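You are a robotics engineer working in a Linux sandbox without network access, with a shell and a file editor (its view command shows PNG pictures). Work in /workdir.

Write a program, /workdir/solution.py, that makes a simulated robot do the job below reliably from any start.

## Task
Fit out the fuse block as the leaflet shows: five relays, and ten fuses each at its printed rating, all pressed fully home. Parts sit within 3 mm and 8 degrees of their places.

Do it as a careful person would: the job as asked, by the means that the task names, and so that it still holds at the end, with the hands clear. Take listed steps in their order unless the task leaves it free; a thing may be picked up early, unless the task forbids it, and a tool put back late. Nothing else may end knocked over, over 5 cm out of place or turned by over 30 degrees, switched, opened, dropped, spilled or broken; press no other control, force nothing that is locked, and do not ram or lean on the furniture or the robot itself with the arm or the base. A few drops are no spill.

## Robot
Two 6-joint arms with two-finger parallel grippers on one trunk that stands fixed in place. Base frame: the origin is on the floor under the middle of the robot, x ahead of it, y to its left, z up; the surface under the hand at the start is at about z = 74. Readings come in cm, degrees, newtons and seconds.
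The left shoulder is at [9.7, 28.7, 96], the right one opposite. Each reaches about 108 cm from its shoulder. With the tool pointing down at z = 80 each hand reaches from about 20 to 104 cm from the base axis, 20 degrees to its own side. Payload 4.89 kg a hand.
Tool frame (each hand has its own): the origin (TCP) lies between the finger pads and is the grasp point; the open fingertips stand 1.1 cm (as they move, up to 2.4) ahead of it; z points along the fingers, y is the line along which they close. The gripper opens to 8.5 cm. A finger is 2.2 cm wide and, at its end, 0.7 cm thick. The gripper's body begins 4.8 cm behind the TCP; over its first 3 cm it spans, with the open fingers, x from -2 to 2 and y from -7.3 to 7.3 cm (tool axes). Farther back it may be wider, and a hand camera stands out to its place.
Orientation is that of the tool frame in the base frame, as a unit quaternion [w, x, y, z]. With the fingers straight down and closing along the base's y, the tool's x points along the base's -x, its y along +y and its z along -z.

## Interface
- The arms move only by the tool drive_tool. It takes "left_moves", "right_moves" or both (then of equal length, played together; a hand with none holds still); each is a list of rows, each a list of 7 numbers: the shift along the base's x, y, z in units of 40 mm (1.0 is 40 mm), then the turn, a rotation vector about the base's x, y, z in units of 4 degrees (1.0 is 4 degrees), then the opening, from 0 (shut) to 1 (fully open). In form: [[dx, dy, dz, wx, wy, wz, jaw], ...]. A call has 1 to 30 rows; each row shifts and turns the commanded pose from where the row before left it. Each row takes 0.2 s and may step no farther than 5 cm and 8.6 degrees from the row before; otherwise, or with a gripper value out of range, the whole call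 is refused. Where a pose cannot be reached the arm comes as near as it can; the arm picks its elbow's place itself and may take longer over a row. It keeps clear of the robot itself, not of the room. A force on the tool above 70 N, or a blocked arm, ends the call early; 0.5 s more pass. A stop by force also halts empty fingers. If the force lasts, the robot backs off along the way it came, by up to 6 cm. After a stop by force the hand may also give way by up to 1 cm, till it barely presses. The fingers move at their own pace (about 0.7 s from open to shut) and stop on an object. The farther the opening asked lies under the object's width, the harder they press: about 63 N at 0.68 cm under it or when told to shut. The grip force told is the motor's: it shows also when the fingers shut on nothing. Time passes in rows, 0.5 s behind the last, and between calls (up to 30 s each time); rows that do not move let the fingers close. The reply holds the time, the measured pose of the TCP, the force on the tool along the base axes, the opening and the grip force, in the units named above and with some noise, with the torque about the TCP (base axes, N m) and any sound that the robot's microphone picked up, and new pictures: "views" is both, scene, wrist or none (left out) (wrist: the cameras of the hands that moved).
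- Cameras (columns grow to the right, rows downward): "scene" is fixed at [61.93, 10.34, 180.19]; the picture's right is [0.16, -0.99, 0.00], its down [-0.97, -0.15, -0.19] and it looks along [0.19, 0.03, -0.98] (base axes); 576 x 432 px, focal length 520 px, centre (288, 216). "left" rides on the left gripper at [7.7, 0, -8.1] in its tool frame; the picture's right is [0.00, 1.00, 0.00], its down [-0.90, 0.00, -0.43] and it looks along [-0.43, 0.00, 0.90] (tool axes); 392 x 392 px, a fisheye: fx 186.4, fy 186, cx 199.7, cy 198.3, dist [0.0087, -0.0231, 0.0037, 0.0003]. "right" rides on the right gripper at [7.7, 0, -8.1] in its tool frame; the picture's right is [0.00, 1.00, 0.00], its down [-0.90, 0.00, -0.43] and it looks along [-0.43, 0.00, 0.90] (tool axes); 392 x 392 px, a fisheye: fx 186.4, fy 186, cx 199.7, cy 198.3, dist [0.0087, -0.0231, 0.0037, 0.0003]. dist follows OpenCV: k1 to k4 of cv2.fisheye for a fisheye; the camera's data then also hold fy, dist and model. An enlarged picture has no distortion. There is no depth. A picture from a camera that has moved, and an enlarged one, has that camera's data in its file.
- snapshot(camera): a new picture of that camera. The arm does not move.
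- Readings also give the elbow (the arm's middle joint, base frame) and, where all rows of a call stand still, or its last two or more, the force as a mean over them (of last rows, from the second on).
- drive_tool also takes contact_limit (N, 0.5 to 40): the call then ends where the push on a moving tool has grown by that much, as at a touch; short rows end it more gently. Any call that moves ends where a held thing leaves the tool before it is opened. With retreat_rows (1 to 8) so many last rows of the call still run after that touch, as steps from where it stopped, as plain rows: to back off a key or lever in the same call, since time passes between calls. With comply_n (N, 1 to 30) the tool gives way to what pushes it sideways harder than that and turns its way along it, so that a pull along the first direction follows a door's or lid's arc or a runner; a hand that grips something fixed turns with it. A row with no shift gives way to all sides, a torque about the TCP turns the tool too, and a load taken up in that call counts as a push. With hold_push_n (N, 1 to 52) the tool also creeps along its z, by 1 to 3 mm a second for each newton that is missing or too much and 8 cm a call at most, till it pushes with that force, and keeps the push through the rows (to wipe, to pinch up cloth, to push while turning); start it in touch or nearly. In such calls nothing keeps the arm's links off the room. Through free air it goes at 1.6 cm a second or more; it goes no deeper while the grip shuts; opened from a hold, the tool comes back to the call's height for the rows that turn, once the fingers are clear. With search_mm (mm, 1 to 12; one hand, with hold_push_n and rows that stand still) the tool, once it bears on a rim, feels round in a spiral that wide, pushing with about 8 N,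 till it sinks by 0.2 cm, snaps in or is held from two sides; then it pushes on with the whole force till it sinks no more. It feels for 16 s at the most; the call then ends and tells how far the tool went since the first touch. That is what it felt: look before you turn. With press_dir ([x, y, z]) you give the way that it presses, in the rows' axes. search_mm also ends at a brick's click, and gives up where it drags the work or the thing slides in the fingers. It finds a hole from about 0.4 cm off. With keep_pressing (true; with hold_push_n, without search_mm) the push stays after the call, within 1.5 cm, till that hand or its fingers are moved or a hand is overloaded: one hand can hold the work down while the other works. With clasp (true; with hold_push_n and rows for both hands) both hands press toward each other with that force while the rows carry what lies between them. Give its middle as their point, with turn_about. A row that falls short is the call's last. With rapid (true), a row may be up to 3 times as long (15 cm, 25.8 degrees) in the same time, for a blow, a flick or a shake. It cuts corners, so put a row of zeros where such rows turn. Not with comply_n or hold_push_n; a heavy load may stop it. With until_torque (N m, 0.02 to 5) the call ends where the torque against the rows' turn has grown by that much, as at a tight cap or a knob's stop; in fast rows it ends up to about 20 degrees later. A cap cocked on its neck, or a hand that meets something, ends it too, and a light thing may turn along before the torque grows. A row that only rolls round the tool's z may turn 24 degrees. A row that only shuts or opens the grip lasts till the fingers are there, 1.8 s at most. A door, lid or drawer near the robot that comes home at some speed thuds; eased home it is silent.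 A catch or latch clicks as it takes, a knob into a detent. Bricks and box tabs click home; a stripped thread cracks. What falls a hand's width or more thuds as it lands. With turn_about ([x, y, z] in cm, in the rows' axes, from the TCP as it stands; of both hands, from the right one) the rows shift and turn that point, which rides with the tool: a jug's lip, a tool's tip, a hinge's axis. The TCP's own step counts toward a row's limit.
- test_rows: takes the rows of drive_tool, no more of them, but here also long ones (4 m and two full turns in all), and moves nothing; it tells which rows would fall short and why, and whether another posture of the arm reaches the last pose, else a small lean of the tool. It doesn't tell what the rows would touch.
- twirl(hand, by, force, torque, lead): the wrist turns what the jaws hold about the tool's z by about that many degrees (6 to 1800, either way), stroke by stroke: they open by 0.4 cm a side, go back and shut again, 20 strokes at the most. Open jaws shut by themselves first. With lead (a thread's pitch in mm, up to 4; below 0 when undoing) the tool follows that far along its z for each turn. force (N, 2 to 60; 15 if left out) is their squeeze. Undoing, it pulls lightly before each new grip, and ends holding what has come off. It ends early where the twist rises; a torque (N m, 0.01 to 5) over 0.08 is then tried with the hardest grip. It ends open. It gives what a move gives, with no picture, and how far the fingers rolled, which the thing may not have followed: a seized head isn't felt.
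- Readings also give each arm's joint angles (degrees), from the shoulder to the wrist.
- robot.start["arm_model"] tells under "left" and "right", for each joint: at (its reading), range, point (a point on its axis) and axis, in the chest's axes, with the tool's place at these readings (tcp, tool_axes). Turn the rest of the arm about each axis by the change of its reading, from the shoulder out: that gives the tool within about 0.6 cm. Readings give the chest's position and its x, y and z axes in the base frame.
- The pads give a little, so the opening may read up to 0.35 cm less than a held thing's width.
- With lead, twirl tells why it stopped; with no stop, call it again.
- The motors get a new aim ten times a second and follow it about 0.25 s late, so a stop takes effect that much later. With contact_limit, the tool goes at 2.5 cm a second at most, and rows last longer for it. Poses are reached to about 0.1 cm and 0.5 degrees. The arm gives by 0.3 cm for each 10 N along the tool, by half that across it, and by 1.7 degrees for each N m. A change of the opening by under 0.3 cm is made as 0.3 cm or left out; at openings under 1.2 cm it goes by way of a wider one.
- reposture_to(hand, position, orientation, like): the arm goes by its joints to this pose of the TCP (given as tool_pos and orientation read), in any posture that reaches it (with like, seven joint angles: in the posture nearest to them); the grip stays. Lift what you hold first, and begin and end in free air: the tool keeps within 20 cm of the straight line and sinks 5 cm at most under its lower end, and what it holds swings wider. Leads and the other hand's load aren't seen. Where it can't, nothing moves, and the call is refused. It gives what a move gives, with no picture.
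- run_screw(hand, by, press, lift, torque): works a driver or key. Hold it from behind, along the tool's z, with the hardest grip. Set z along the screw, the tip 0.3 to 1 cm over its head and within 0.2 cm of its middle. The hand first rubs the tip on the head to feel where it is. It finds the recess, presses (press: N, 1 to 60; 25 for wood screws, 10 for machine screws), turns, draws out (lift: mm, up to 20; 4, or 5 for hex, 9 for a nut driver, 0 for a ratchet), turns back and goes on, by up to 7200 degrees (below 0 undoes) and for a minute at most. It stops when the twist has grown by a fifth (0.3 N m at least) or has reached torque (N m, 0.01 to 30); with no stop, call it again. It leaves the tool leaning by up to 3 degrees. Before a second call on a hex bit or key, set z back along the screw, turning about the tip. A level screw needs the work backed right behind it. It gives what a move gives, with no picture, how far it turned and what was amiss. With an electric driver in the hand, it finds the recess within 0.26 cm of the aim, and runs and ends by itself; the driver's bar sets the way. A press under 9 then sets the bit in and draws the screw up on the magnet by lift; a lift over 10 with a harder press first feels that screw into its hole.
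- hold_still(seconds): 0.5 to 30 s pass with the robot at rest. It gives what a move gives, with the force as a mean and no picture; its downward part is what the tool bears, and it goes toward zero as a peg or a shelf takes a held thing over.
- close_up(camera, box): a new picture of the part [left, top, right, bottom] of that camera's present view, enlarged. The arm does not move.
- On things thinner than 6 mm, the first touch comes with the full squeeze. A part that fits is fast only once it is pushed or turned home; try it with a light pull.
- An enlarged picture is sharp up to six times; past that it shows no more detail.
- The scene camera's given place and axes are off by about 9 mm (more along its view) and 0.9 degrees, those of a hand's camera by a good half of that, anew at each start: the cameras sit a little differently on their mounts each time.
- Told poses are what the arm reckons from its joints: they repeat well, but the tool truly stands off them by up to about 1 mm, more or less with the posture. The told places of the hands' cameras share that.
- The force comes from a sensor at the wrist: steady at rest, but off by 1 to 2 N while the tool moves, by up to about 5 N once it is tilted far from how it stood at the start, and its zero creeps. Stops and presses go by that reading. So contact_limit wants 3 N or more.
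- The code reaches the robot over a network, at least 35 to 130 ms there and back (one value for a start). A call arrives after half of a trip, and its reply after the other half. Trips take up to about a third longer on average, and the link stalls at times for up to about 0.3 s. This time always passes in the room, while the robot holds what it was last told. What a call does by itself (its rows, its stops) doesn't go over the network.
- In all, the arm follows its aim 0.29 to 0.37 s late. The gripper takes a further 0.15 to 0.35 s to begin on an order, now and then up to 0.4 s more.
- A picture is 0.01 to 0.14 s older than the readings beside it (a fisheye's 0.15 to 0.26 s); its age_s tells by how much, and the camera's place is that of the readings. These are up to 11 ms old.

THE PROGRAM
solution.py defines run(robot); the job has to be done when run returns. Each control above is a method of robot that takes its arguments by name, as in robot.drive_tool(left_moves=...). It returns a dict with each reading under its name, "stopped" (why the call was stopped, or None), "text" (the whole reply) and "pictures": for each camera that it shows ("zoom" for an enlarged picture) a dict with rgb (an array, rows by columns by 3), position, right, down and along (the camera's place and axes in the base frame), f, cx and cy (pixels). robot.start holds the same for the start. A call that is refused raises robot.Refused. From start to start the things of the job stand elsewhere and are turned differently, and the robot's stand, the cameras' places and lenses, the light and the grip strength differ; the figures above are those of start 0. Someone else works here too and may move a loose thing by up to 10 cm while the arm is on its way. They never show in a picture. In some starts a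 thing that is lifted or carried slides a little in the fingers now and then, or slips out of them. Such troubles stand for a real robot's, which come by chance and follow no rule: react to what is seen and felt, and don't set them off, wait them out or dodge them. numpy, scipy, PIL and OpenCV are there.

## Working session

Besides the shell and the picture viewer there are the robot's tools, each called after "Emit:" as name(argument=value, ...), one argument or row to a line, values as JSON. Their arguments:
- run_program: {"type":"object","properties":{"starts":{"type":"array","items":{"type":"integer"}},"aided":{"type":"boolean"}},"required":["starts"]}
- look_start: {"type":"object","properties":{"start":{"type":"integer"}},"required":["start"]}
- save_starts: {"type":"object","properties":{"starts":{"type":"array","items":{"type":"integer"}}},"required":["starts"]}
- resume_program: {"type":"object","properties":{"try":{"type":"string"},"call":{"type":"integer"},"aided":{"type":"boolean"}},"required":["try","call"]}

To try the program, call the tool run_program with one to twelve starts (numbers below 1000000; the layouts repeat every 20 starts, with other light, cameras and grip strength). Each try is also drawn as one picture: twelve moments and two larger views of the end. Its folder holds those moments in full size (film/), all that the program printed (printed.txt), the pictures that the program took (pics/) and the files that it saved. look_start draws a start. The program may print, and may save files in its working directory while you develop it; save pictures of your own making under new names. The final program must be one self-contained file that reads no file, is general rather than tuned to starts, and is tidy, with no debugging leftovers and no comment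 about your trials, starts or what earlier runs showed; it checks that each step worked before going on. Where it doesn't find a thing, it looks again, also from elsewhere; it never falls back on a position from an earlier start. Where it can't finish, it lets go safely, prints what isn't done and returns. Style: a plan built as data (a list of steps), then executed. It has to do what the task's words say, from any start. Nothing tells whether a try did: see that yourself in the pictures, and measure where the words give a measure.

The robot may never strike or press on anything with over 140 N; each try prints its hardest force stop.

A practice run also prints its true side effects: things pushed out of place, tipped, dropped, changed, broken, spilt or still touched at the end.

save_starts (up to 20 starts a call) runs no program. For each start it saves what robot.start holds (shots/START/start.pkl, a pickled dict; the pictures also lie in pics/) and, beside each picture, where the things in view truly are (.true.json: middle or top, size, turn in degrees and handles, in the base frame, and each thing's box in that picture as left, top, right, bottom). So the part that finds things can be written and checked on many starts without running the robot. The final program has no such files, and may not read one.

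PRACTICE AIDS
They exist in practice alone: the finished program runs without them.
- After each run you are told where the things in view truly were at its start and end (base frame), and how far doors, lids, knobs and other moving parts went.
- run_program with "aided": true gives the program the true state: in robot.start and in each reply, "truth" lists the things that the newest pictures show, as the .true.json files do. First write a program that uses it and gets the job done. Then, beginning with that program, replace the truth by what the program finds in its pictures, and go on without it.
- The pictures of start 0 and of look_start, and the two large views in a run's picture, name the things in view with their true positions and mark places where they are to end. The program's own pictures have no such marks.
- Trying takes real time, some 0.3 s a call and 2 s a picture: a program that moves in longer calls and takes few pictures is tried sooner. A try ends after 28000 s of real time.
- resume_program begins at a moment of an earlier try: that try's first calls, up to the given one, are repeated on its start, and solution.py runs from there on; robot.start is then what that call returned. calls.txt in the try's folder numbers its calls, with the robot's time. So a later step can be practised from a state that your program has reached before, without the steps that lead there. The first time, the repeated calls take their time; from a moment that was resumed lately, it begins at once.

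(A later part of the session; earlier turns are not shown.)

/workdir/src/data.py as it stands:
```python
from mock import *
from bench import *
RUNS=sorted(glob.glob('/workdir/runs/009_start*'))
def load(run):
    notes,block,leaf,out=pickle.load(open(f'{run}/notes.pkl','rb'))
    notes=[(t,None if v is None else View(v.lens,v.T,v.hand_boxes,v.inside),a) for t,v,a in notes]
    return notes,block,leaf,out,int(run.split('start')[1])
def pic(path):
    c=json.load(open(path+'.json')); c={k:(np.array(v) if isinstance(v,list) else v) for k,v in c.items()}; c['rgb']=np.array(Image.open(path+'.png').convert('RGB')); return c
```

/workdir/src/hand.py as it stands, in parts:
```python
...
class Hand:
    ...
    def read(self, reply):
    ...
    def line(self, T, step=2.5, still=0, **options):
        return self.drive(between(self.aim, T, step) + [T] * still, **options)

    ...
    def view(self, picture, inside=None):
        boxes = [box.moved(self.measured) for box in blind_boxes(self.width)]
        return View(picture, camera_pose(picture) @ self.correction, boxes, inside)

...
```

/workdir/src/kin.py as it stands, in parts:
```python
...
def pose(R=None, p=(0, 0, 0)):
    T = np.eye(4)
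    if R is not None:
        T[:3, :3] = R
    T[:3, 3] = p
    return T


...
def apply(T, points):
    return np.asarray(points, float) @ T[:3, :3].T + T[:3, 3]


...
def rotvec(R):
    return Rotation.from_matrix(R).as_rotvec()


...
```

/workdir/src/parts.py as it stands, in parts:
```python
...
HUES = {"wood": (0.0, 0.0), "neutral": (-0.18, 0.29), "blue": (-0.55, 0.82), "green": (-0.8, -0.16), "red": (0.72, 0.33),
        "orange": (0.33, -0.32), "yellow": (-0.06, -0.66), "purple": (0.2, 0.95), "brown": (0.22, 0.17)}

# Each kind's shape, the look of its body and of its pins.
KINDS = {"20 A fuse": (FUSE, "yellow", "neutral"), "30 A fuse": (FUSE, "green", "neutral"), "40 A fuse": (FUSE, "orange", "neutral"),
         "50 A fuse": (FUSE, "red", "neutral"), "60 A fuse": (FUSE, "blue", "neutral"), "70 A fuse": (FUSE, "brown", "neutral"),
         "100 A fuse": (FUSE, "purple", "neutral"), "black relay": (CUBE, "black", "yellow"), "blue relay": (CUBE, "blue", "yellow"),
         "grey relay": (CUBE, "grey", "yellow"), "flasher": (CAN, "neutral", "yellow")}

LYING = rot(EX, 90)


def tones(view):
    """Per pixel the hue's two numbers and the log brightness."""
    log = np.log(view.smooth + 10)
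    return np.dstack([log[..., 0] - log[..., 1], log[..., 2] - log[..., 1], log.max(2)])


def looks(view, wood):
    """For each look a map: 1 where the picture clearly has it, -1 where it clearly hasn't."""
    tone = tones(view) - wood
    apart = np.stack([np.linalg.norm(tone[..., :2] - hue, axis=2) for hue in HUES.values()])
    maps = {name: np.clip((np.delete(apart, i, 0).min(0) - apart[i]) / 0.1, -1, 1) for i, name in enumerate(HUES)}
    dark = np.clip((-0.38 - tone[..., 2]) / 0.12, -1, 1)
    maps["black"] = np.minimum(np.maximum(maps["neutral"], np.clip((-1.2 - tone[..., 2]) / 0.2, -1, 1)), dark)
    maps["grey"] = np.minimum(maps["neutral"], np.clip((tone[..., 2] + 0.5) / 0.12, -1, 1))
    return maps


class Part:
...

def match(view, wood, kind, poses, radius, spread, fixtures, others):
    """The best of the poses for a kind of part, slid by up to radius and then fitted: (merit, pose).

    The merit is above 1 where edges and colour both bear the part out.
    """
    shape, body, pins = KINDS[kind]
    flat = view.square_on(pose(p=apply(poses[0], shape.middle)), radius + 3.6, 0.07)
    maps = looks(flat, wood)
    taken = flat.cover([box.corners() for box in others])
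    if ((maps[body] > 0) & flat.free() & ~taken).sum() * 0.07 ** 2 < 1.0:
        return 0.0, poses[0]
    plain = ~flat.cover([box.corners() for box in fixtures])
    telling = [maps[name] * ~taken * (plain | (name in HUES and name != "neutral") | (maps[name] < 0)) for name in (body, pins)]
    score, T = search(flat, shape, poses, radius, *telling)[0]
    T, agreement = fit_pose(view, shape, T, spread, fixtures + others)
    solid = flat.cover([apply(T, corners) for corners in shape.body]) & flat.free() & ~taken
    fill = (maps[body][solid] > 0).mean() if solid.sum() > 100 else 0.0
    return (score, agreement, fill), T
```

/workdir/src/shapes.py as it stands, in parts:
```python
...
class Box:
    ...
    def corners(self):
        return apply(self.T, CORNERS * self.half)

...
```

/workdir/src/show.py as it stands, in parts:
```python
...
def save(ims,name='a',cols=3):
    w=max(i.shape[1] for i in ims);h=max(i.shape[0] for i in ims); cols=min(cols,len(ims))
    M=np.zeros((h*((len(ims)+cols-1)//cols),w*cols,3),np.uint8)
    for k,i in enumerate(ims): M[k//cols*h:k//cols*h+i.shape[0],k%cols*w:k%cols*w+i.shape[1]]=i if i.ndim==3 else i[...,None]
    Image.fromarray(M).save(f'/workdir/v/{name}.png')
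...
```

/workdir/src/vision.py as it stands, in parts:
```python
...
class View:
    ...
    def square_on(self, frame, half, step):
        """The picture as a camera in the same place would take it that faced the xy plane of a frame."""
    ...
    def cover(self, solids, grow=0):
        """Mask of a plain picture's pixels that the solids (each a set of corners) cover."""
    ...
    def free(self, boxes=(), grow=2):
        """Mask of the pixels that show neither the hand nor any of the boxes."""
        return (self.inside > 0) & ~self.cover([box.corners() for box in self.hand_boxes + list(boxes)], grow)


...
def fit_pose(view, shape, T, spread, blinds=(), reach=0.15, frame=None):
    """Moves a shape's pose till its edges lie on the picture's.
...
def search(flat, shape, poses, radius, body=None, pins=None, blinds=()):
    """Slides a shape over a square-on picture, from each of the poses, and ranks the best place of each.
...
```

View /workdir/v/a.png

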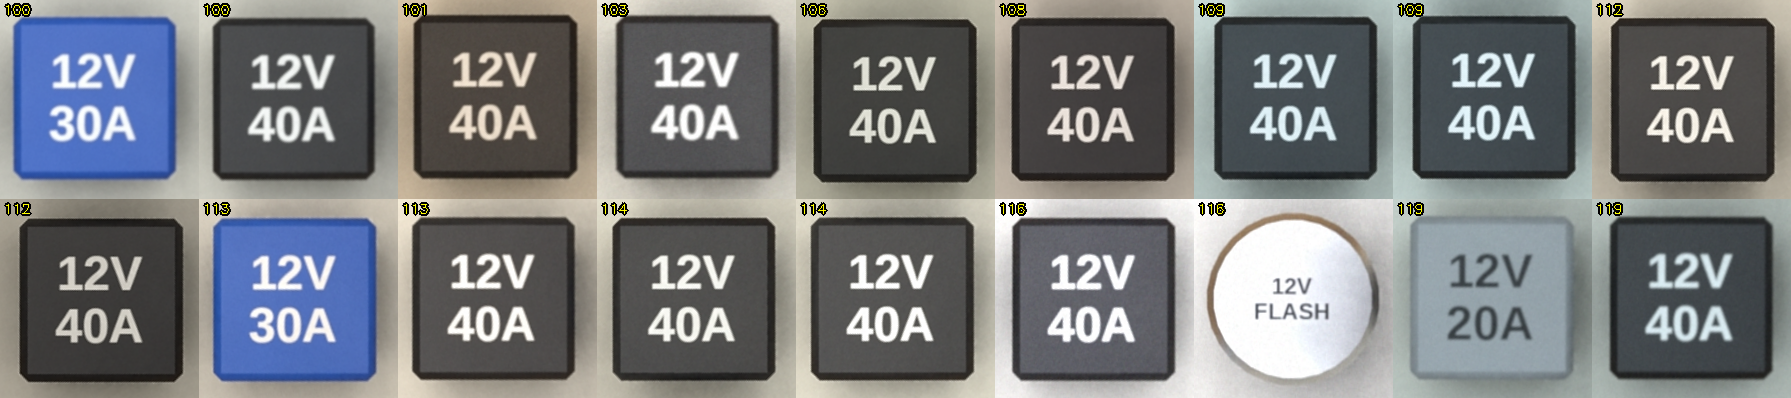

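```bash
cd /workdir && python - <<'E'
s=open('/workdir/src/parts.py').read()
s=s.replace('''"purple": (0.2, 0.95), "brown": (0.22, 0.17)}''','''"purple": (0.11, 0.87)}''')
i=s.index('KINDS = {'); j=s.index('LYING =')
s=s[:i]+'''KINDS = {"20 A fuse": (FUSE, "yellow", "neutral"), "30 A fuse": (FUSE, "green", "neutral"), "40 A fuse": (FUSE, "orange", "neutral"),
         "50 A fuse": (FUSE, "red", "neutral"), "60 A fuse": (FUSE, "blue", "neutral"), "spare fuse": (FUSE, "purple or brown", "neutral"),
         "black relay": (CUBE, "black", "yellow"), "blue relay": (CUBE, "blue", "yellow"), "grey relay": (CUBE, "grey", "yellow"),
         "flasher": (CAN, "neutral", "yellow")}

# A relay's label: its height, its ink (1 light, -1 dark), and for each line the text, half width, top and bottom.
# It reads upright from the robot when the relay's pins match the socket.
LABELS = {kind: (2.6, ink, (("12V", 0.72, 0.77, 0.16), (rating, 0.73, -0.13, -0.74)))
          for kind, ink, rating in (("black relay", 1, "40A"), ("blue relay", 1, "30A"), ("grey relay", -1, "20A"))}
LABELS["flasher"] = (3.2, -1, (("12V", 0.34, 0.36, 0.07), ("FLASH", 0.65, -0.08, -0.37)))

GOOD_MERIT = 1.8
'''+s[j:]
s=s.replace('''    return maps

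''','''    maps["purple or brown"] = np.maximum(maps["purple"], maps["wood"])
    return maps

''',1)
i=s.index('def match')
s=s[:i]+'''def match(view, wood, kind, poses, radius, spread, fixtures, others):
    """The best of the poses for a kind of part, slid by up to radius and then fitted: (merit, pose)."""
    shape, body, pins = KINDS[kind]
    step = 0.07
    flat = view.square_on(pose(p=apply(poses[0], shape.middle)), radius + 3.6, step)
    maps = looks(flat, wood)
    untaken = ~flat.cover([box.corners() for box in others])
    shown = flat.free() & untaken
    if ((maps[body] > 0) & shown).sum() * step ** 2 < 0.8:
        return 0.0, poses[0]
    off_fixtures = ~flat.cover([box.corners() for box in fixtures])
    telling = [maps[name] * untaken * (off_fixtures | (name not in ("neutral", "grey", "black")) | (maps[name] < 0)) for name in (body, pins)]
    results = [(0.0, poses[0])]
    for score, T in search(flat, shape, poses, radius, *telling)[:3]:
        T, agreement = fit_pose(view, shape, T, spread, fixtures + others)
        solid = flat.cover([apply(T, corners) for corners in shape.body])
        if (solid & shown).sum() > 0.5 * solid.sum() > 0:
            results.append((score + agreement + (maps[body][solid & shown] > 0).mean(), T))
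    return max(results, key=lambda result: result[0])


def lettering(lines, half, step):
    size = 2 * int(half / step) + 1
    page = np.zeros((size, size), np.float32)
    for text, half_width, top, bottom in lines:
        glyphs = np.zeros((90, 320), np.uint8)
        cv2.putText(glyphs, text, (10, 70), cv2.FONT_HERSHEY_SIMPLEX, 2.0, 255, 7)
        x, y, w, h = cv2.boundingRect(glyphs)
        left, right, up, down = (int(round(size / 2 + v / step)) for v in (-half_width, half_width, -top, -bottom))
        page[up:down, left:right] = cv2.resize(glyphs[y:y + h, x:x + w], (right - left, down - up), interpolation=cv2.INTER_AREA)
    return cv2.GaussianBlur(page, (0, 0), 1.5)


def read_label(view, kind, T):
    """Turns an upright relay's pose about its axis till the label fits. Returns the pose, and whether that is sure."""
    height, ink, lines = LABELS[kind]
    step, half = 0.02, max(line[1] for line in lines) + 0.15
    face = view.square_on(T @ pose(rot(EZ, -90), (0, 0, height)), half + 0.6, step).smooth.mean(2)
    face = ink * (cv2.GaussianBlur(face, (0, 0), 1.2) - cv2.GaussianBlur(face, (0, 0), 12))
    page = lettering(lines, half, step)
    page = page - cv2.GaussianBlur(page, (0, 0), 12)
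    centre, inset = (len(face) - 1) / 2, int(0.4 / step)
    yaws = np.arange(0, 360, 1.0 if KINDS[kind][0] is CAN else 90)
    scores = []
    for yaw in yaws:
        upright = cv2.warpAffine(face, cv2.getRotationMatrix2D((centre, centre), -yaw, 1), face.shape)
        scores.append(cv2.matchTemplate(upright[inset:-inset, inset:-inset], page, cv2.TM_CCOEFF_NORMED).max())
    best = int(np.argmax(scores))
    rival = max(score for score, yaw in zip(scores, yaws) if 40 < (yaw - yaws[best]) % 360 < 320)
    return T @ pose(rot(EZ, yaws[best])), (scores[best], rival)
'''
open('/workdir/src/parts.py','w').write(s)
E
cat > t.py <<'E'
import sys; sys.path.insert(0,'src')
from data import *
from parts import *
print(cv2.__version__)
NAME={'round flasher relay':'flasher'}
rng=np.random.default_rng(0)
for run in RUNS:
    notes,block,leaf,out,k=load(run); tr=[t for n in notes if n[0]=='truth' for t in n[2]]
    for t,v,a in notes:
        ths=[a[1]] if t=='near' else list({tuple(x['centre']):x for x in tr}.values()) if t=='rack' and a[0]=='right' else []
        for th in ths:
          if th['tilt']<20 and 'relay' in th['name']:
            kind=NAME.get(th['name'],th['name'])
            if kind=='black relay' and k>103: continue
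            y=rng.uniform(0,360) if kind=='flasher' else 90*rng.integers(4)
            T,s=read_label(v,kind,pose(rot(EZ,y),(*th['centre'][:2],75.75))); print(k,t,kind,np.round(s,2),np.degrees(rotvec(T[:3,:3]))[2].round(1))
save([np.uint8(lettering(LABELS[k][2],.9,.01)) for k in LABELS],'a',4)
E
python t.py
```

```text
4.12.0
100 rack blue relay [0.76 0.44] -0.0
100 rack black relay [0.78 0.5 ] -0.0
100 rack blue relay [0.78 0.44] -0.0
100 rack black relay [0.79 0.47] -0.0
100 near blue relay [0.77 0.38] -0.0
100 near black relay [0.8  0.44] 0.0
101 rack black relay [0.79 0.48] 0.0
101 rack black relay [0.81 0.46] 0.0
101 near black relay [0.8  0.43] 0.0
103 rack black relay [0.75 0.47] -0.0
103 rack black relay [0.8  0.48] -0.0
103 near black relay [0.8  0.44] -0.0
113 rack blue relay [0.78 0.41] -0.0
113 rack blue relay [0.78 0.41] -0.0
113 near blue relay [0.76 0.37] -0.0
116 rack flasher [0.85 0.45] 0.7
116 rack flasher [0.84 0.45] 0.6
116 near flasher [0.92 0.48] 0.7
119 rack grey relay [0.77 0.38] -0.0
119 rack grey relay [0.78 0.38] -0.0
119 near grey relay [0.77 0.33] 0.0
```

```bash
cd /workdir; ls; wc -l src/*.py; cat src/kin.py src/shapes.py
```

```text
ba.py
mont.py
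pics
runs
shots
solution.py
src
start0
t.py
t2.py
t_kin.py
v
  232 src/bench.py
    9 src/data.py
   73 src/dev.py
  118 src/fit0.py
   89 src/hand.py
  139 src/kin.py
   28 src/mock.py
  112 src/parts.py
  107 src/reach.py
  195 src/shapes.py
   30 src/show.py
  222 src/vision.py
 1354 total
import copy
import itertools

import cv2
import numpy as np
from scipy.optimize import least_squares
from scipy.spatial import ConvexHull
from scipy.spatial.transform import Rotation

# ---------------------------------------------------------------- poses (4x4, cm)

EX, EY, EZ = np.eye(3)
DOWN = np.diag([-1.0, 1.0, -1.0])


def unit(v):
    v = np.asarray(v, float)
    return v / np.linalg.norm(v)


def rot(axis, degrees):
    return cv2.Rodrigues(unit(axis) * np.radians(degrees))[0]


def pose(R=None, p=(0, 0, 0)):
    T = np.eye(4)
    if R is not None:
        T[:3, :3] = R
    T[:3, 3] = p
    return T


def inv(T):
    return pose(T[:3, :3].T, -T[:3, :3].T @ T[:3, 3])


def apply(T, points):
    return np.asarray(points, float) @ T[:3, :3].T + T[:3, 3]


def shifted(T, d):
    return pose(T[:3, :3], T[:3, 3] + d)


def twist(v):
    """The pose of a shift (cm) and a rotation vector (rad)."""
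    return pose(cv2.Rodrigues(np.asarray(v[3:6], float))[0], v[:3])


def rotvec(R):
    return Rotation.from_matrix(R).as_rotvec()


def gap(A, B):
    """Distance (cm) and angle (degrees) between two poses."""
    return np.linalg.norm(A[:3, 3] - B[:3, 3]), np.degrees(np.linalg.norm(rotvec(A[:3, :3] @ B[:3, :3].T)))


def blend(A, B, share):
    turn = cv2.Rodrigues(share * rotvec(B[:3, :3] @ A[:3, :3].T))[0]
    return pose(turn @ A[:3, :3], A[:3, 3] + share * (B[:3, 3] - A[:3, 3]))


def between(A, B, step):
    """Poses on the straight way from A to B, without A."""
    off, angle = gap(A, B)
    n = int(max(1, np.ceil(off / step), np.ceil(angle / 6)))
    return [blend(A, B, (i + 1) / n) for i in range(n)]


# ---------------------------------------------------------------- arm kinematics

class Kinematics:
    """One six-joint arm (three parallel middle joints), sized from the robot's own description."""

    def __init__(self, start, side):
        model = start["arm_model"][side]
        chest = pose(np.array(start["chest axes"]).T, start["chest position"])
        self.used = [i for i, a in enumerate(model["axis"]) if np.linalg.norm(a) > 0.5]
        self.limits = np.array(model["range"])[self.used]
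        point = apply(chest, np.array(model["point"])[self.used])
        lateral = unit(chest[:3, :3] @ model["axis"][self.used[1]])
        tool_z = unit(chest[:3, :3] @ model["tool_axes"][2])
        tcp = apply(chest, model["tcp"])
        wrist_axis = unit(chest[:3, :3] @ model["axis"][self.used[4]])

        def across(d):
            return np.linalg.norm(d - lateral * (d @ lateral))

        self.mirror = np.array([1.0, 1.0 if side == "right" else -1.0, 1.0])
        self.base = point[0]
        self.upper, self.fore = across(point[2] - point[1]), across(point[3] - point[2])
        self.offset = abs((point[4] - point[0]) @ lateral)
        self.wrist = abs((tcp - point[4]) @ wrist_axis)
        self.hand = (tcp - point[4]) @ tool_z

    def fk(self, q):
        """Tool poses (n, 4, 4) for joint angles (n, 6)."""
        q = np.radians(np.atleast_2d(q))
        pitch = q[:, 1] + q[:, 2] - q[:, 3]
        swing = Rotation.from_euler("z", q[:, :1]).as_matrix()
        R = swing @ Rotation.from_euler("YXZ", np.c_[pitch, np.pi / 2 - q[:, 4], -q[:, 5]]).as_matrix() @ DOWN
        R = R * self.mirror[:, None] * self.mirror
        T = np.tile(np.eye(4), (len(q), 1, 1))
        T[:, :3, :3] = R
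        T[:, :3, 3] = self.joints(np.degrees(q))[:, -1] + self.hand * R[:, :, 2]
        return T

    def joints(self, q):
        """Elbow, first, second and third wrist joint (n, 4, 3)."""
        q = np.radians(np.atleast_2d(q))
        a, b, pitch = q[:, 1], q[:, 1] + q[:, 2], q[:, 1] + q[:, 2] - q[:, 3]
        zero = np.zeros(len(q))
        elbow = self.upper * np.c_[np.sin(a), zero, np.cos(a)]
        first = elbow + self.fore * np.c_[np.sin(b), zero, np.cos(b)]
        second = first + self.offset * EY
        third = second + self.wrist * np.c_[np.cos(pitch), zero, -np.sin(pitch)]
        swing = Rotation.from_euler("z", q[:, :1]).as_matrix()
        local = np.stack([elbow, first, second, third], 1)
        return self.base + np.einsum("nij,nkj->nki", swing, local) * self.mirror

    def ik(self, T):
        """Elbow-up joint angles (n, 6) for tool poses, and how far each stays from the arm's limits (degrees)."""
        T = np.asarray(T).reshape(-1, 4, 4)
        R = T[:, :3, :3] * self.mirror[:, None] * self.mirror
        w = (T[:, :3, 3] - self.hand * T[:, :3, 2] - self.base) * self.mirror
        radius = np.maximum(np.hypot(w[:, 0], w[:, 1]), self.offset + 1e-3)
        swing = np.arctan2(w[:, 1], w[:, 0]) - np.arcsin(self.offset / radius)
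        M = Rotation.from_euler("z", -swing[:, None]).as_matrix() @ R @ DOWN
        pitch = np.arctan2(M[:, 0, 2], M[:, 2, 2])
        lean = np.arcsin(np.clip(-M[:, 1, 2], -1, 1))
        roll = np.arctan2(M[:, 1, 0], M[:, 1, 1])
        r = np.sqrt(radius ** 2 - self.offset ** 2) - self.wrist * np.cos(pitch)
        h = w[:, 2] + self.wrist * np.sin(pitch)
        bend = np.arccos(np.clip((r * r + h * h - self.upper ** 2 - self.fore ** 2) / (2 * self.upper * self.fore), -1, 1))
        lift = np.arctan2(r, h) - np.arctan2(self.fore * np.sin(bend), self.upper + self.fore * np.cos(bend))
        q = np.degrees(np.c_[swing, lift, bend, lift + bend - pitch, np.pi / 2 - lean, -roll])
        room = np.minimum(q - self.limits[:, 0], self.limits[:, 1] - q).min(1)
        return q, np.minimum(room, 75.0 - np.abs(q[:, 4] - 90.0))
from kin import *  # build: drop

# ---------------------------------------------------------------- shapes (cm)

CORNERS = np.array(list(itertools.product((1.0, -1.0), repeat=3)))


def cuboid(low, high, bevel=0.0):
    middle, half = np.add(high, low) / 2, np.subtract(high, low) / 2
    if not bevel:
        return middle + CORNERS * half
    return middle + np.concatenate([CORNERS * (half - bevel * (1 - e)) for e in np.eye(3)])


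def blade(x, half_width, length):
    outline = ((half_width, 0.0), (half_width, 0.15 - length), (half_width - 0.12, -length))
    return np.array([(x + s * a, t * 0.04, z) for a, z in outline for s in (1, -1) for t in (1, -1)])


def drum(*rings):
    angles = np.radians(np.arange(0, 360, 10))
    return np.array([(r * np.cos(a), r * np.sin(a), z) for r, z in rings for a in angles])


def marks(points, tangents):
    """Edge rows for lines on an upward face that is brighter to the right of each tangent."""
    up = np.tile(EZ, (len(points), 1))
    return np.c_[points, tangents, up, up, np.ones(len(points))]


def hollow(x, y, half_x, half_y, z=0.0, step=0.2):
    """Edge rows for the rim of a dark rectangle in an upward face."""
    points, tangents = [], []
    for tangent, length, away in ((EX, half_x, half_y), (EY, half_y, half_x), (-EX, half_x, half_y), (-EY, half_y, half_x)):
        n = max(1, int(2 * length / step) - 1)
        for t in np.linspace(-length, length, n + 2)[1:-1]:
            points.append(np.array([x, y, z]) + t * tangent + away * np.cross(tangent, EZ))
            tangents.append(tangent)
    return marks(np.array(points), np.array(tangents))


class Shape:
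    """Convex solids (the body, then the metal pins) and points along their edges.

    An edge row holds a point, the tangent, the normals of the two faces that meet there, and whether the
    way of the contrast is known.
    """

    def __init__(self, body, pins=(), extra=(), step=0.16, exact_pins=True):
        self.body, self.pins = list(body), list(pins)
        self.planes, rows = [], list(extra)
        for corners in self.body + self.pins * exact_pins:
            hull = ConvexHull(corners)
            self.planes.append(np.unique(hull.equations.round(5), axis=0))
            normals = hull.equations[:, :3]
            for face, k in itertools.product(range(len(normals)), range(3)):
                other = hull.neighbors[face, k]
                a, b = corners[np.delete(hull.simplices[face], k)]
                length = np.linalg.norm(b - a)
                if other > face and normals[face] @ normals[other] < 0.9999 and length > 0.17:
                    n = max(1, int(length / step))
                    points = a + (b - a) * (np.arange(n)[:, None] + 0.5) / n
                    rows.append(np.c_[points, np.tile(np.r_[(b - a) / length, normals[face], normals[other], 0], (n, 1))])
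        self.edges = np.concatenate(rows)
        self.corners = np.concatenate(self.body + self.pins)
        self.middle = (self.corners.max(0) + self.corners.min(0)) / 2

    def boxes(self, T):
        return [Box(T, np.concatenate(solids).min(0), np.concatenate(solids).max(0)) for solids in (self.body, self.pins)]

    def resting(self, R, point):
        """The pose in which the shape, turned by R, stands on a level surface with its middle over a point."""
        corners = self.corners @ R.T
        return pose(R, point - np.r_[(R @ self.middle)[:2], corners[:, 2].min()])

    def printed(self, rows):
        other = copy.copy(self)
        other.edges = np.concatenate([self.edges, rows])
        return other

    def seen_edges(self, T, eye, blinds=()):
        """The edge rows that an eye sees of the shape at T, past the boxes given."""
        local = apply(inv(T), eye)
        e = self.edges
        a, b = ((local - e[:, :3]) * e[:, 6:9]).sum(1), ((local - e[:, :3]) * e[:, 9:12]).sum(1)
        sharp = ((e[:, 6:9] * e[:, 9:12]).sum(1) < 0.8) | (e[:, 12] != 0)
        e = e[(np.maximum(a, b) > 0) & (sharp | (a * b < 0))]
        for planes in self.planes:
            e = e[~behind(e[:, :3], local, planes, -0.012)]
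        for box in blinds:
            e = e[~behind(apply(T, e[:, :3]), eye, box.planes(), 0.05)]
        return e


def behind(points, eye, planes, grow=0.0):
    """Which points a convex solid hides from an eye."""
    a = points @ planes[:, :3].T + planes[:, 3] - grow
    b = planes[:, :3] @ eye + planes[:, 3] - grow
    t = a / (a - b + 1e-12)
    enter, leave = np.where(a > b, t, 0.0).max(1, initial=0.0), np.where(a <= b, t, 1.0).min(1, initial=1.0)
    return enter < leave


class Box:
    """A box in a frame, with the room that the hand should leave round it."""

    def __init__(self, frame, low, high, berth=0.0):
        self.T = frame @ pose(p=np.add(high, low) / 2)
        self.half = np.abs(np.subtract(high, low)) / 2
        self.berth = berth

    def moved(self, T):
        return Box(T @ self.T, -self.half, self.half, self.berth)

    def corners(self):
        return apply(self.T, CORNERS * self.half)

    def planes(self):
        normals = np.r_[self.T[:3, :3].T, -self.T[:3, :3].T]
        return np.c_[normals, -normals @ self.T[:3, 3] - np.tile(self.half, 2)]


# ---------------------------------------------------------------- the parts; z = 0 is the face that seats

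FUSE = Shape([cuboid((-1.35, -0.39, 0), (1.35, 0.39, 1.92)), cuboid((-1.46, -0.44, 1.92), (1.46, 0.44, 2.15))],
             [blade(x, 0.405, 1.28) for x in (0.815, -0.815)], step=0.12)
RELAY_PINS = ((0, 0.84, 0), (0, -0.84, 0), (0.84, 0, 90), (-0.7, 0, 0))
PIN_BUNDLE = [cuboid((-0.9, -0.9, -1.1), (0.9, 0.9, 0))]
CUBE = Shape([cuboid((-1.4, -1.4, 0), (1.4, 1.4, 2.6), 0.15)], PIN_BUNDLE, exact_pins=False)
CAN = Shape([drum((1.46, 0.25), (1.46, 2.95), (1.42, 3.1), (1.3, 3.2)), drum((1.52, 0), (1.52, 0.25))], PIN_BUNDLE, exact_pins=False)

# ---------------------------------------------------------------- the fixtures; z = 0 is the face that parts rest on

BLOCK_HEIGHT, RACK_HEIGHT = 4.38, 1.73
RACK_OFFSET = 29.2
FUSE_SEATS = [(-2.2, (4.5 - i) * 2.6) for i in range(10)]
RELAY_SEATS = [(3.4, (2 - i) * 5.2) for i in range(5)]
HOLDER_SLOTS = [(x, (2.5 - i) * 2.6) for x in (2.5, -2.5) for i in range(6)]
TRAY_POCKETS = [(x, (1 - i) * 5.0) for x in (2.5, -2.5) for i in range(3)]

# Name, height, half size of the body and of the flange, and the bolts.
FIXTURE_SIZES = [("block", BLOCK_HEIGHT, (6.2, 14.1), (6.3, 16.5), list(itertools.product((5, -5), (15.4, -15.4)))),
                 ("holder", RACK_HEIGHT, (4.65, 7.9), (4.65, 9.7), [(0, 9.1), (0, -9.1)]),
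                 ("tray", RACK_HEIGHT, (4.8, 7.45), (4.8, 9.2), [(0, 8.5), (0, -8.5)])]

BLOCK_SLOTS = [(x + dx, y, 0.418, 0.077) for x, y in FUSE_SEATS for dx in (0.81, -0.81)] + [
    (x + dx, y + dy, *((0.077, 0.332) if turn else (0.332, 0.077))) for x, y in RELAY_SEATS for dx, dy, turn in RELAY_PINS]
BLOCK_RIMS = [hollow(x, y, a + flare, b + flare, z, 0.25) for x, y, a, b in BLOCK_SLOTS for flare, z in ((0.12, 0), (0, -0.14))]
BLOCK_PRINT_Z = -0.12
BLOCK_OUTLINE = Shape([cuboid((-6.1, -14.1, -4.1), (6.1, 14.1, BLOCK_PRINT_Z))], step=0.4)
BLOCK = Shape([cuboid((-6.1, -14.1, -4.1), (6.1, 14.1, -0.2))], extra=BLOCK_RIMS, step=100)
HOLDER = Shape([cuboid((-4.65, -7.9, -1.45), (4.65, 7.9, 0))], extra=[hollow(x, y, 1.31, 0.15) for x, y in HOLDER_SLOTS], step=0.5)
TRAY = Shape([cuboid((-4.8, -7.45, -1.45), (4.8, 7.45, 0))], extra=[hollow(x, y, 1.13, 1.05, step=0.3) for x, y in TRAY_POCKETS], step=0.5)

LEAFLET_SIZE, LEAFLET_SLOPE = (42.0, 29.7), 64.0


def leaflet_board(length):
    """The lowest part of the leaflet's board; the origin is the middle of the edge that it stands on."""
    return apply(pose(rot(EY, -LEAFLET_SLOPE)), cuboid((0, -LEAFLET_SIZE[0] / 2, -0.05), (length, LEAFLET_SIZE[0] / 2, 0)))


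LEAFLET, LEAFLET_FOOT = (Shape([leaflet_board(length)], step=0.7) for length in (LEAFLET_SIZE[1], 9))

# ---------------------------------------------------------------- the gripper, in the tool's frame

FULL_OPENING = 8.5
PAD_HALF_WIDTH, PAD_LENGTH = 1.1, 3.75


def fingertip(opening):
    """How far the fingertips stand ahead of the TCP."""
    return np.sqrt(5.715 ** 2 - (opening / 2 - 0.5) ** 2) - 3.2


def gripper_boxes(opening, width=None):
    """The hand's boxes; with a width, the fingers fill all that they sweep between it and the opening."""
    width = opening if width is None else width
    tip, inner, outer, tool = fingertip(width), width / 2, opening / 2, np.eye(4)
    boxes = [Box(tool, (-2.0, -outer - 4.2, -4.8), (2.0, outer + 4.2, tip - 5.4), 0.2),
             Box(tool, (-2.0, -7.3, -10.2), (2.0, 7.3, -4.8), 0.3),
             Box(tool, (-5.6, -2.0, -12.2), (-3.2, 2.0, -8.3), 0.5),
             Box(pose(rot(EY, -25), (8.0, 0, -10.1)), (-1.5, -1.4, -1.3), (1.5, 1.4, 1.3), 0.4),
             Box(pose(rot(EY, -25), (5.2, 0, -11.7)), (-1.8, -0.7, -0.5), (1.8, 0.7, 0.5), 0.4)]
    for s in (1, -1):
        boxes += [Box(tool, (-PAD_HALF_WIDTH, s * inner, tip - PAD_LENGTH), (PAD_HALF_WIDTH, s * (outer + 0.75), tip)),
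                  Box(tool, (-0.75, s * (inner + 0.75), tip - 4.0), (0.75, s * (outer + 1.35), tip - 0.65)),
                  Box(tool, (-1.5, s * (inner + 0.1), tip - 5.4), (1.5, s * (outer + 3.15), tip - 3.9), 0.1)]
    return boxes


def blind_boxes(opening):
    """The boxes of the hand that stand in its own camera's picture."""
    boxes = gripper_boxes(opening)
    return boxes[:2] + boxes[5:]
```

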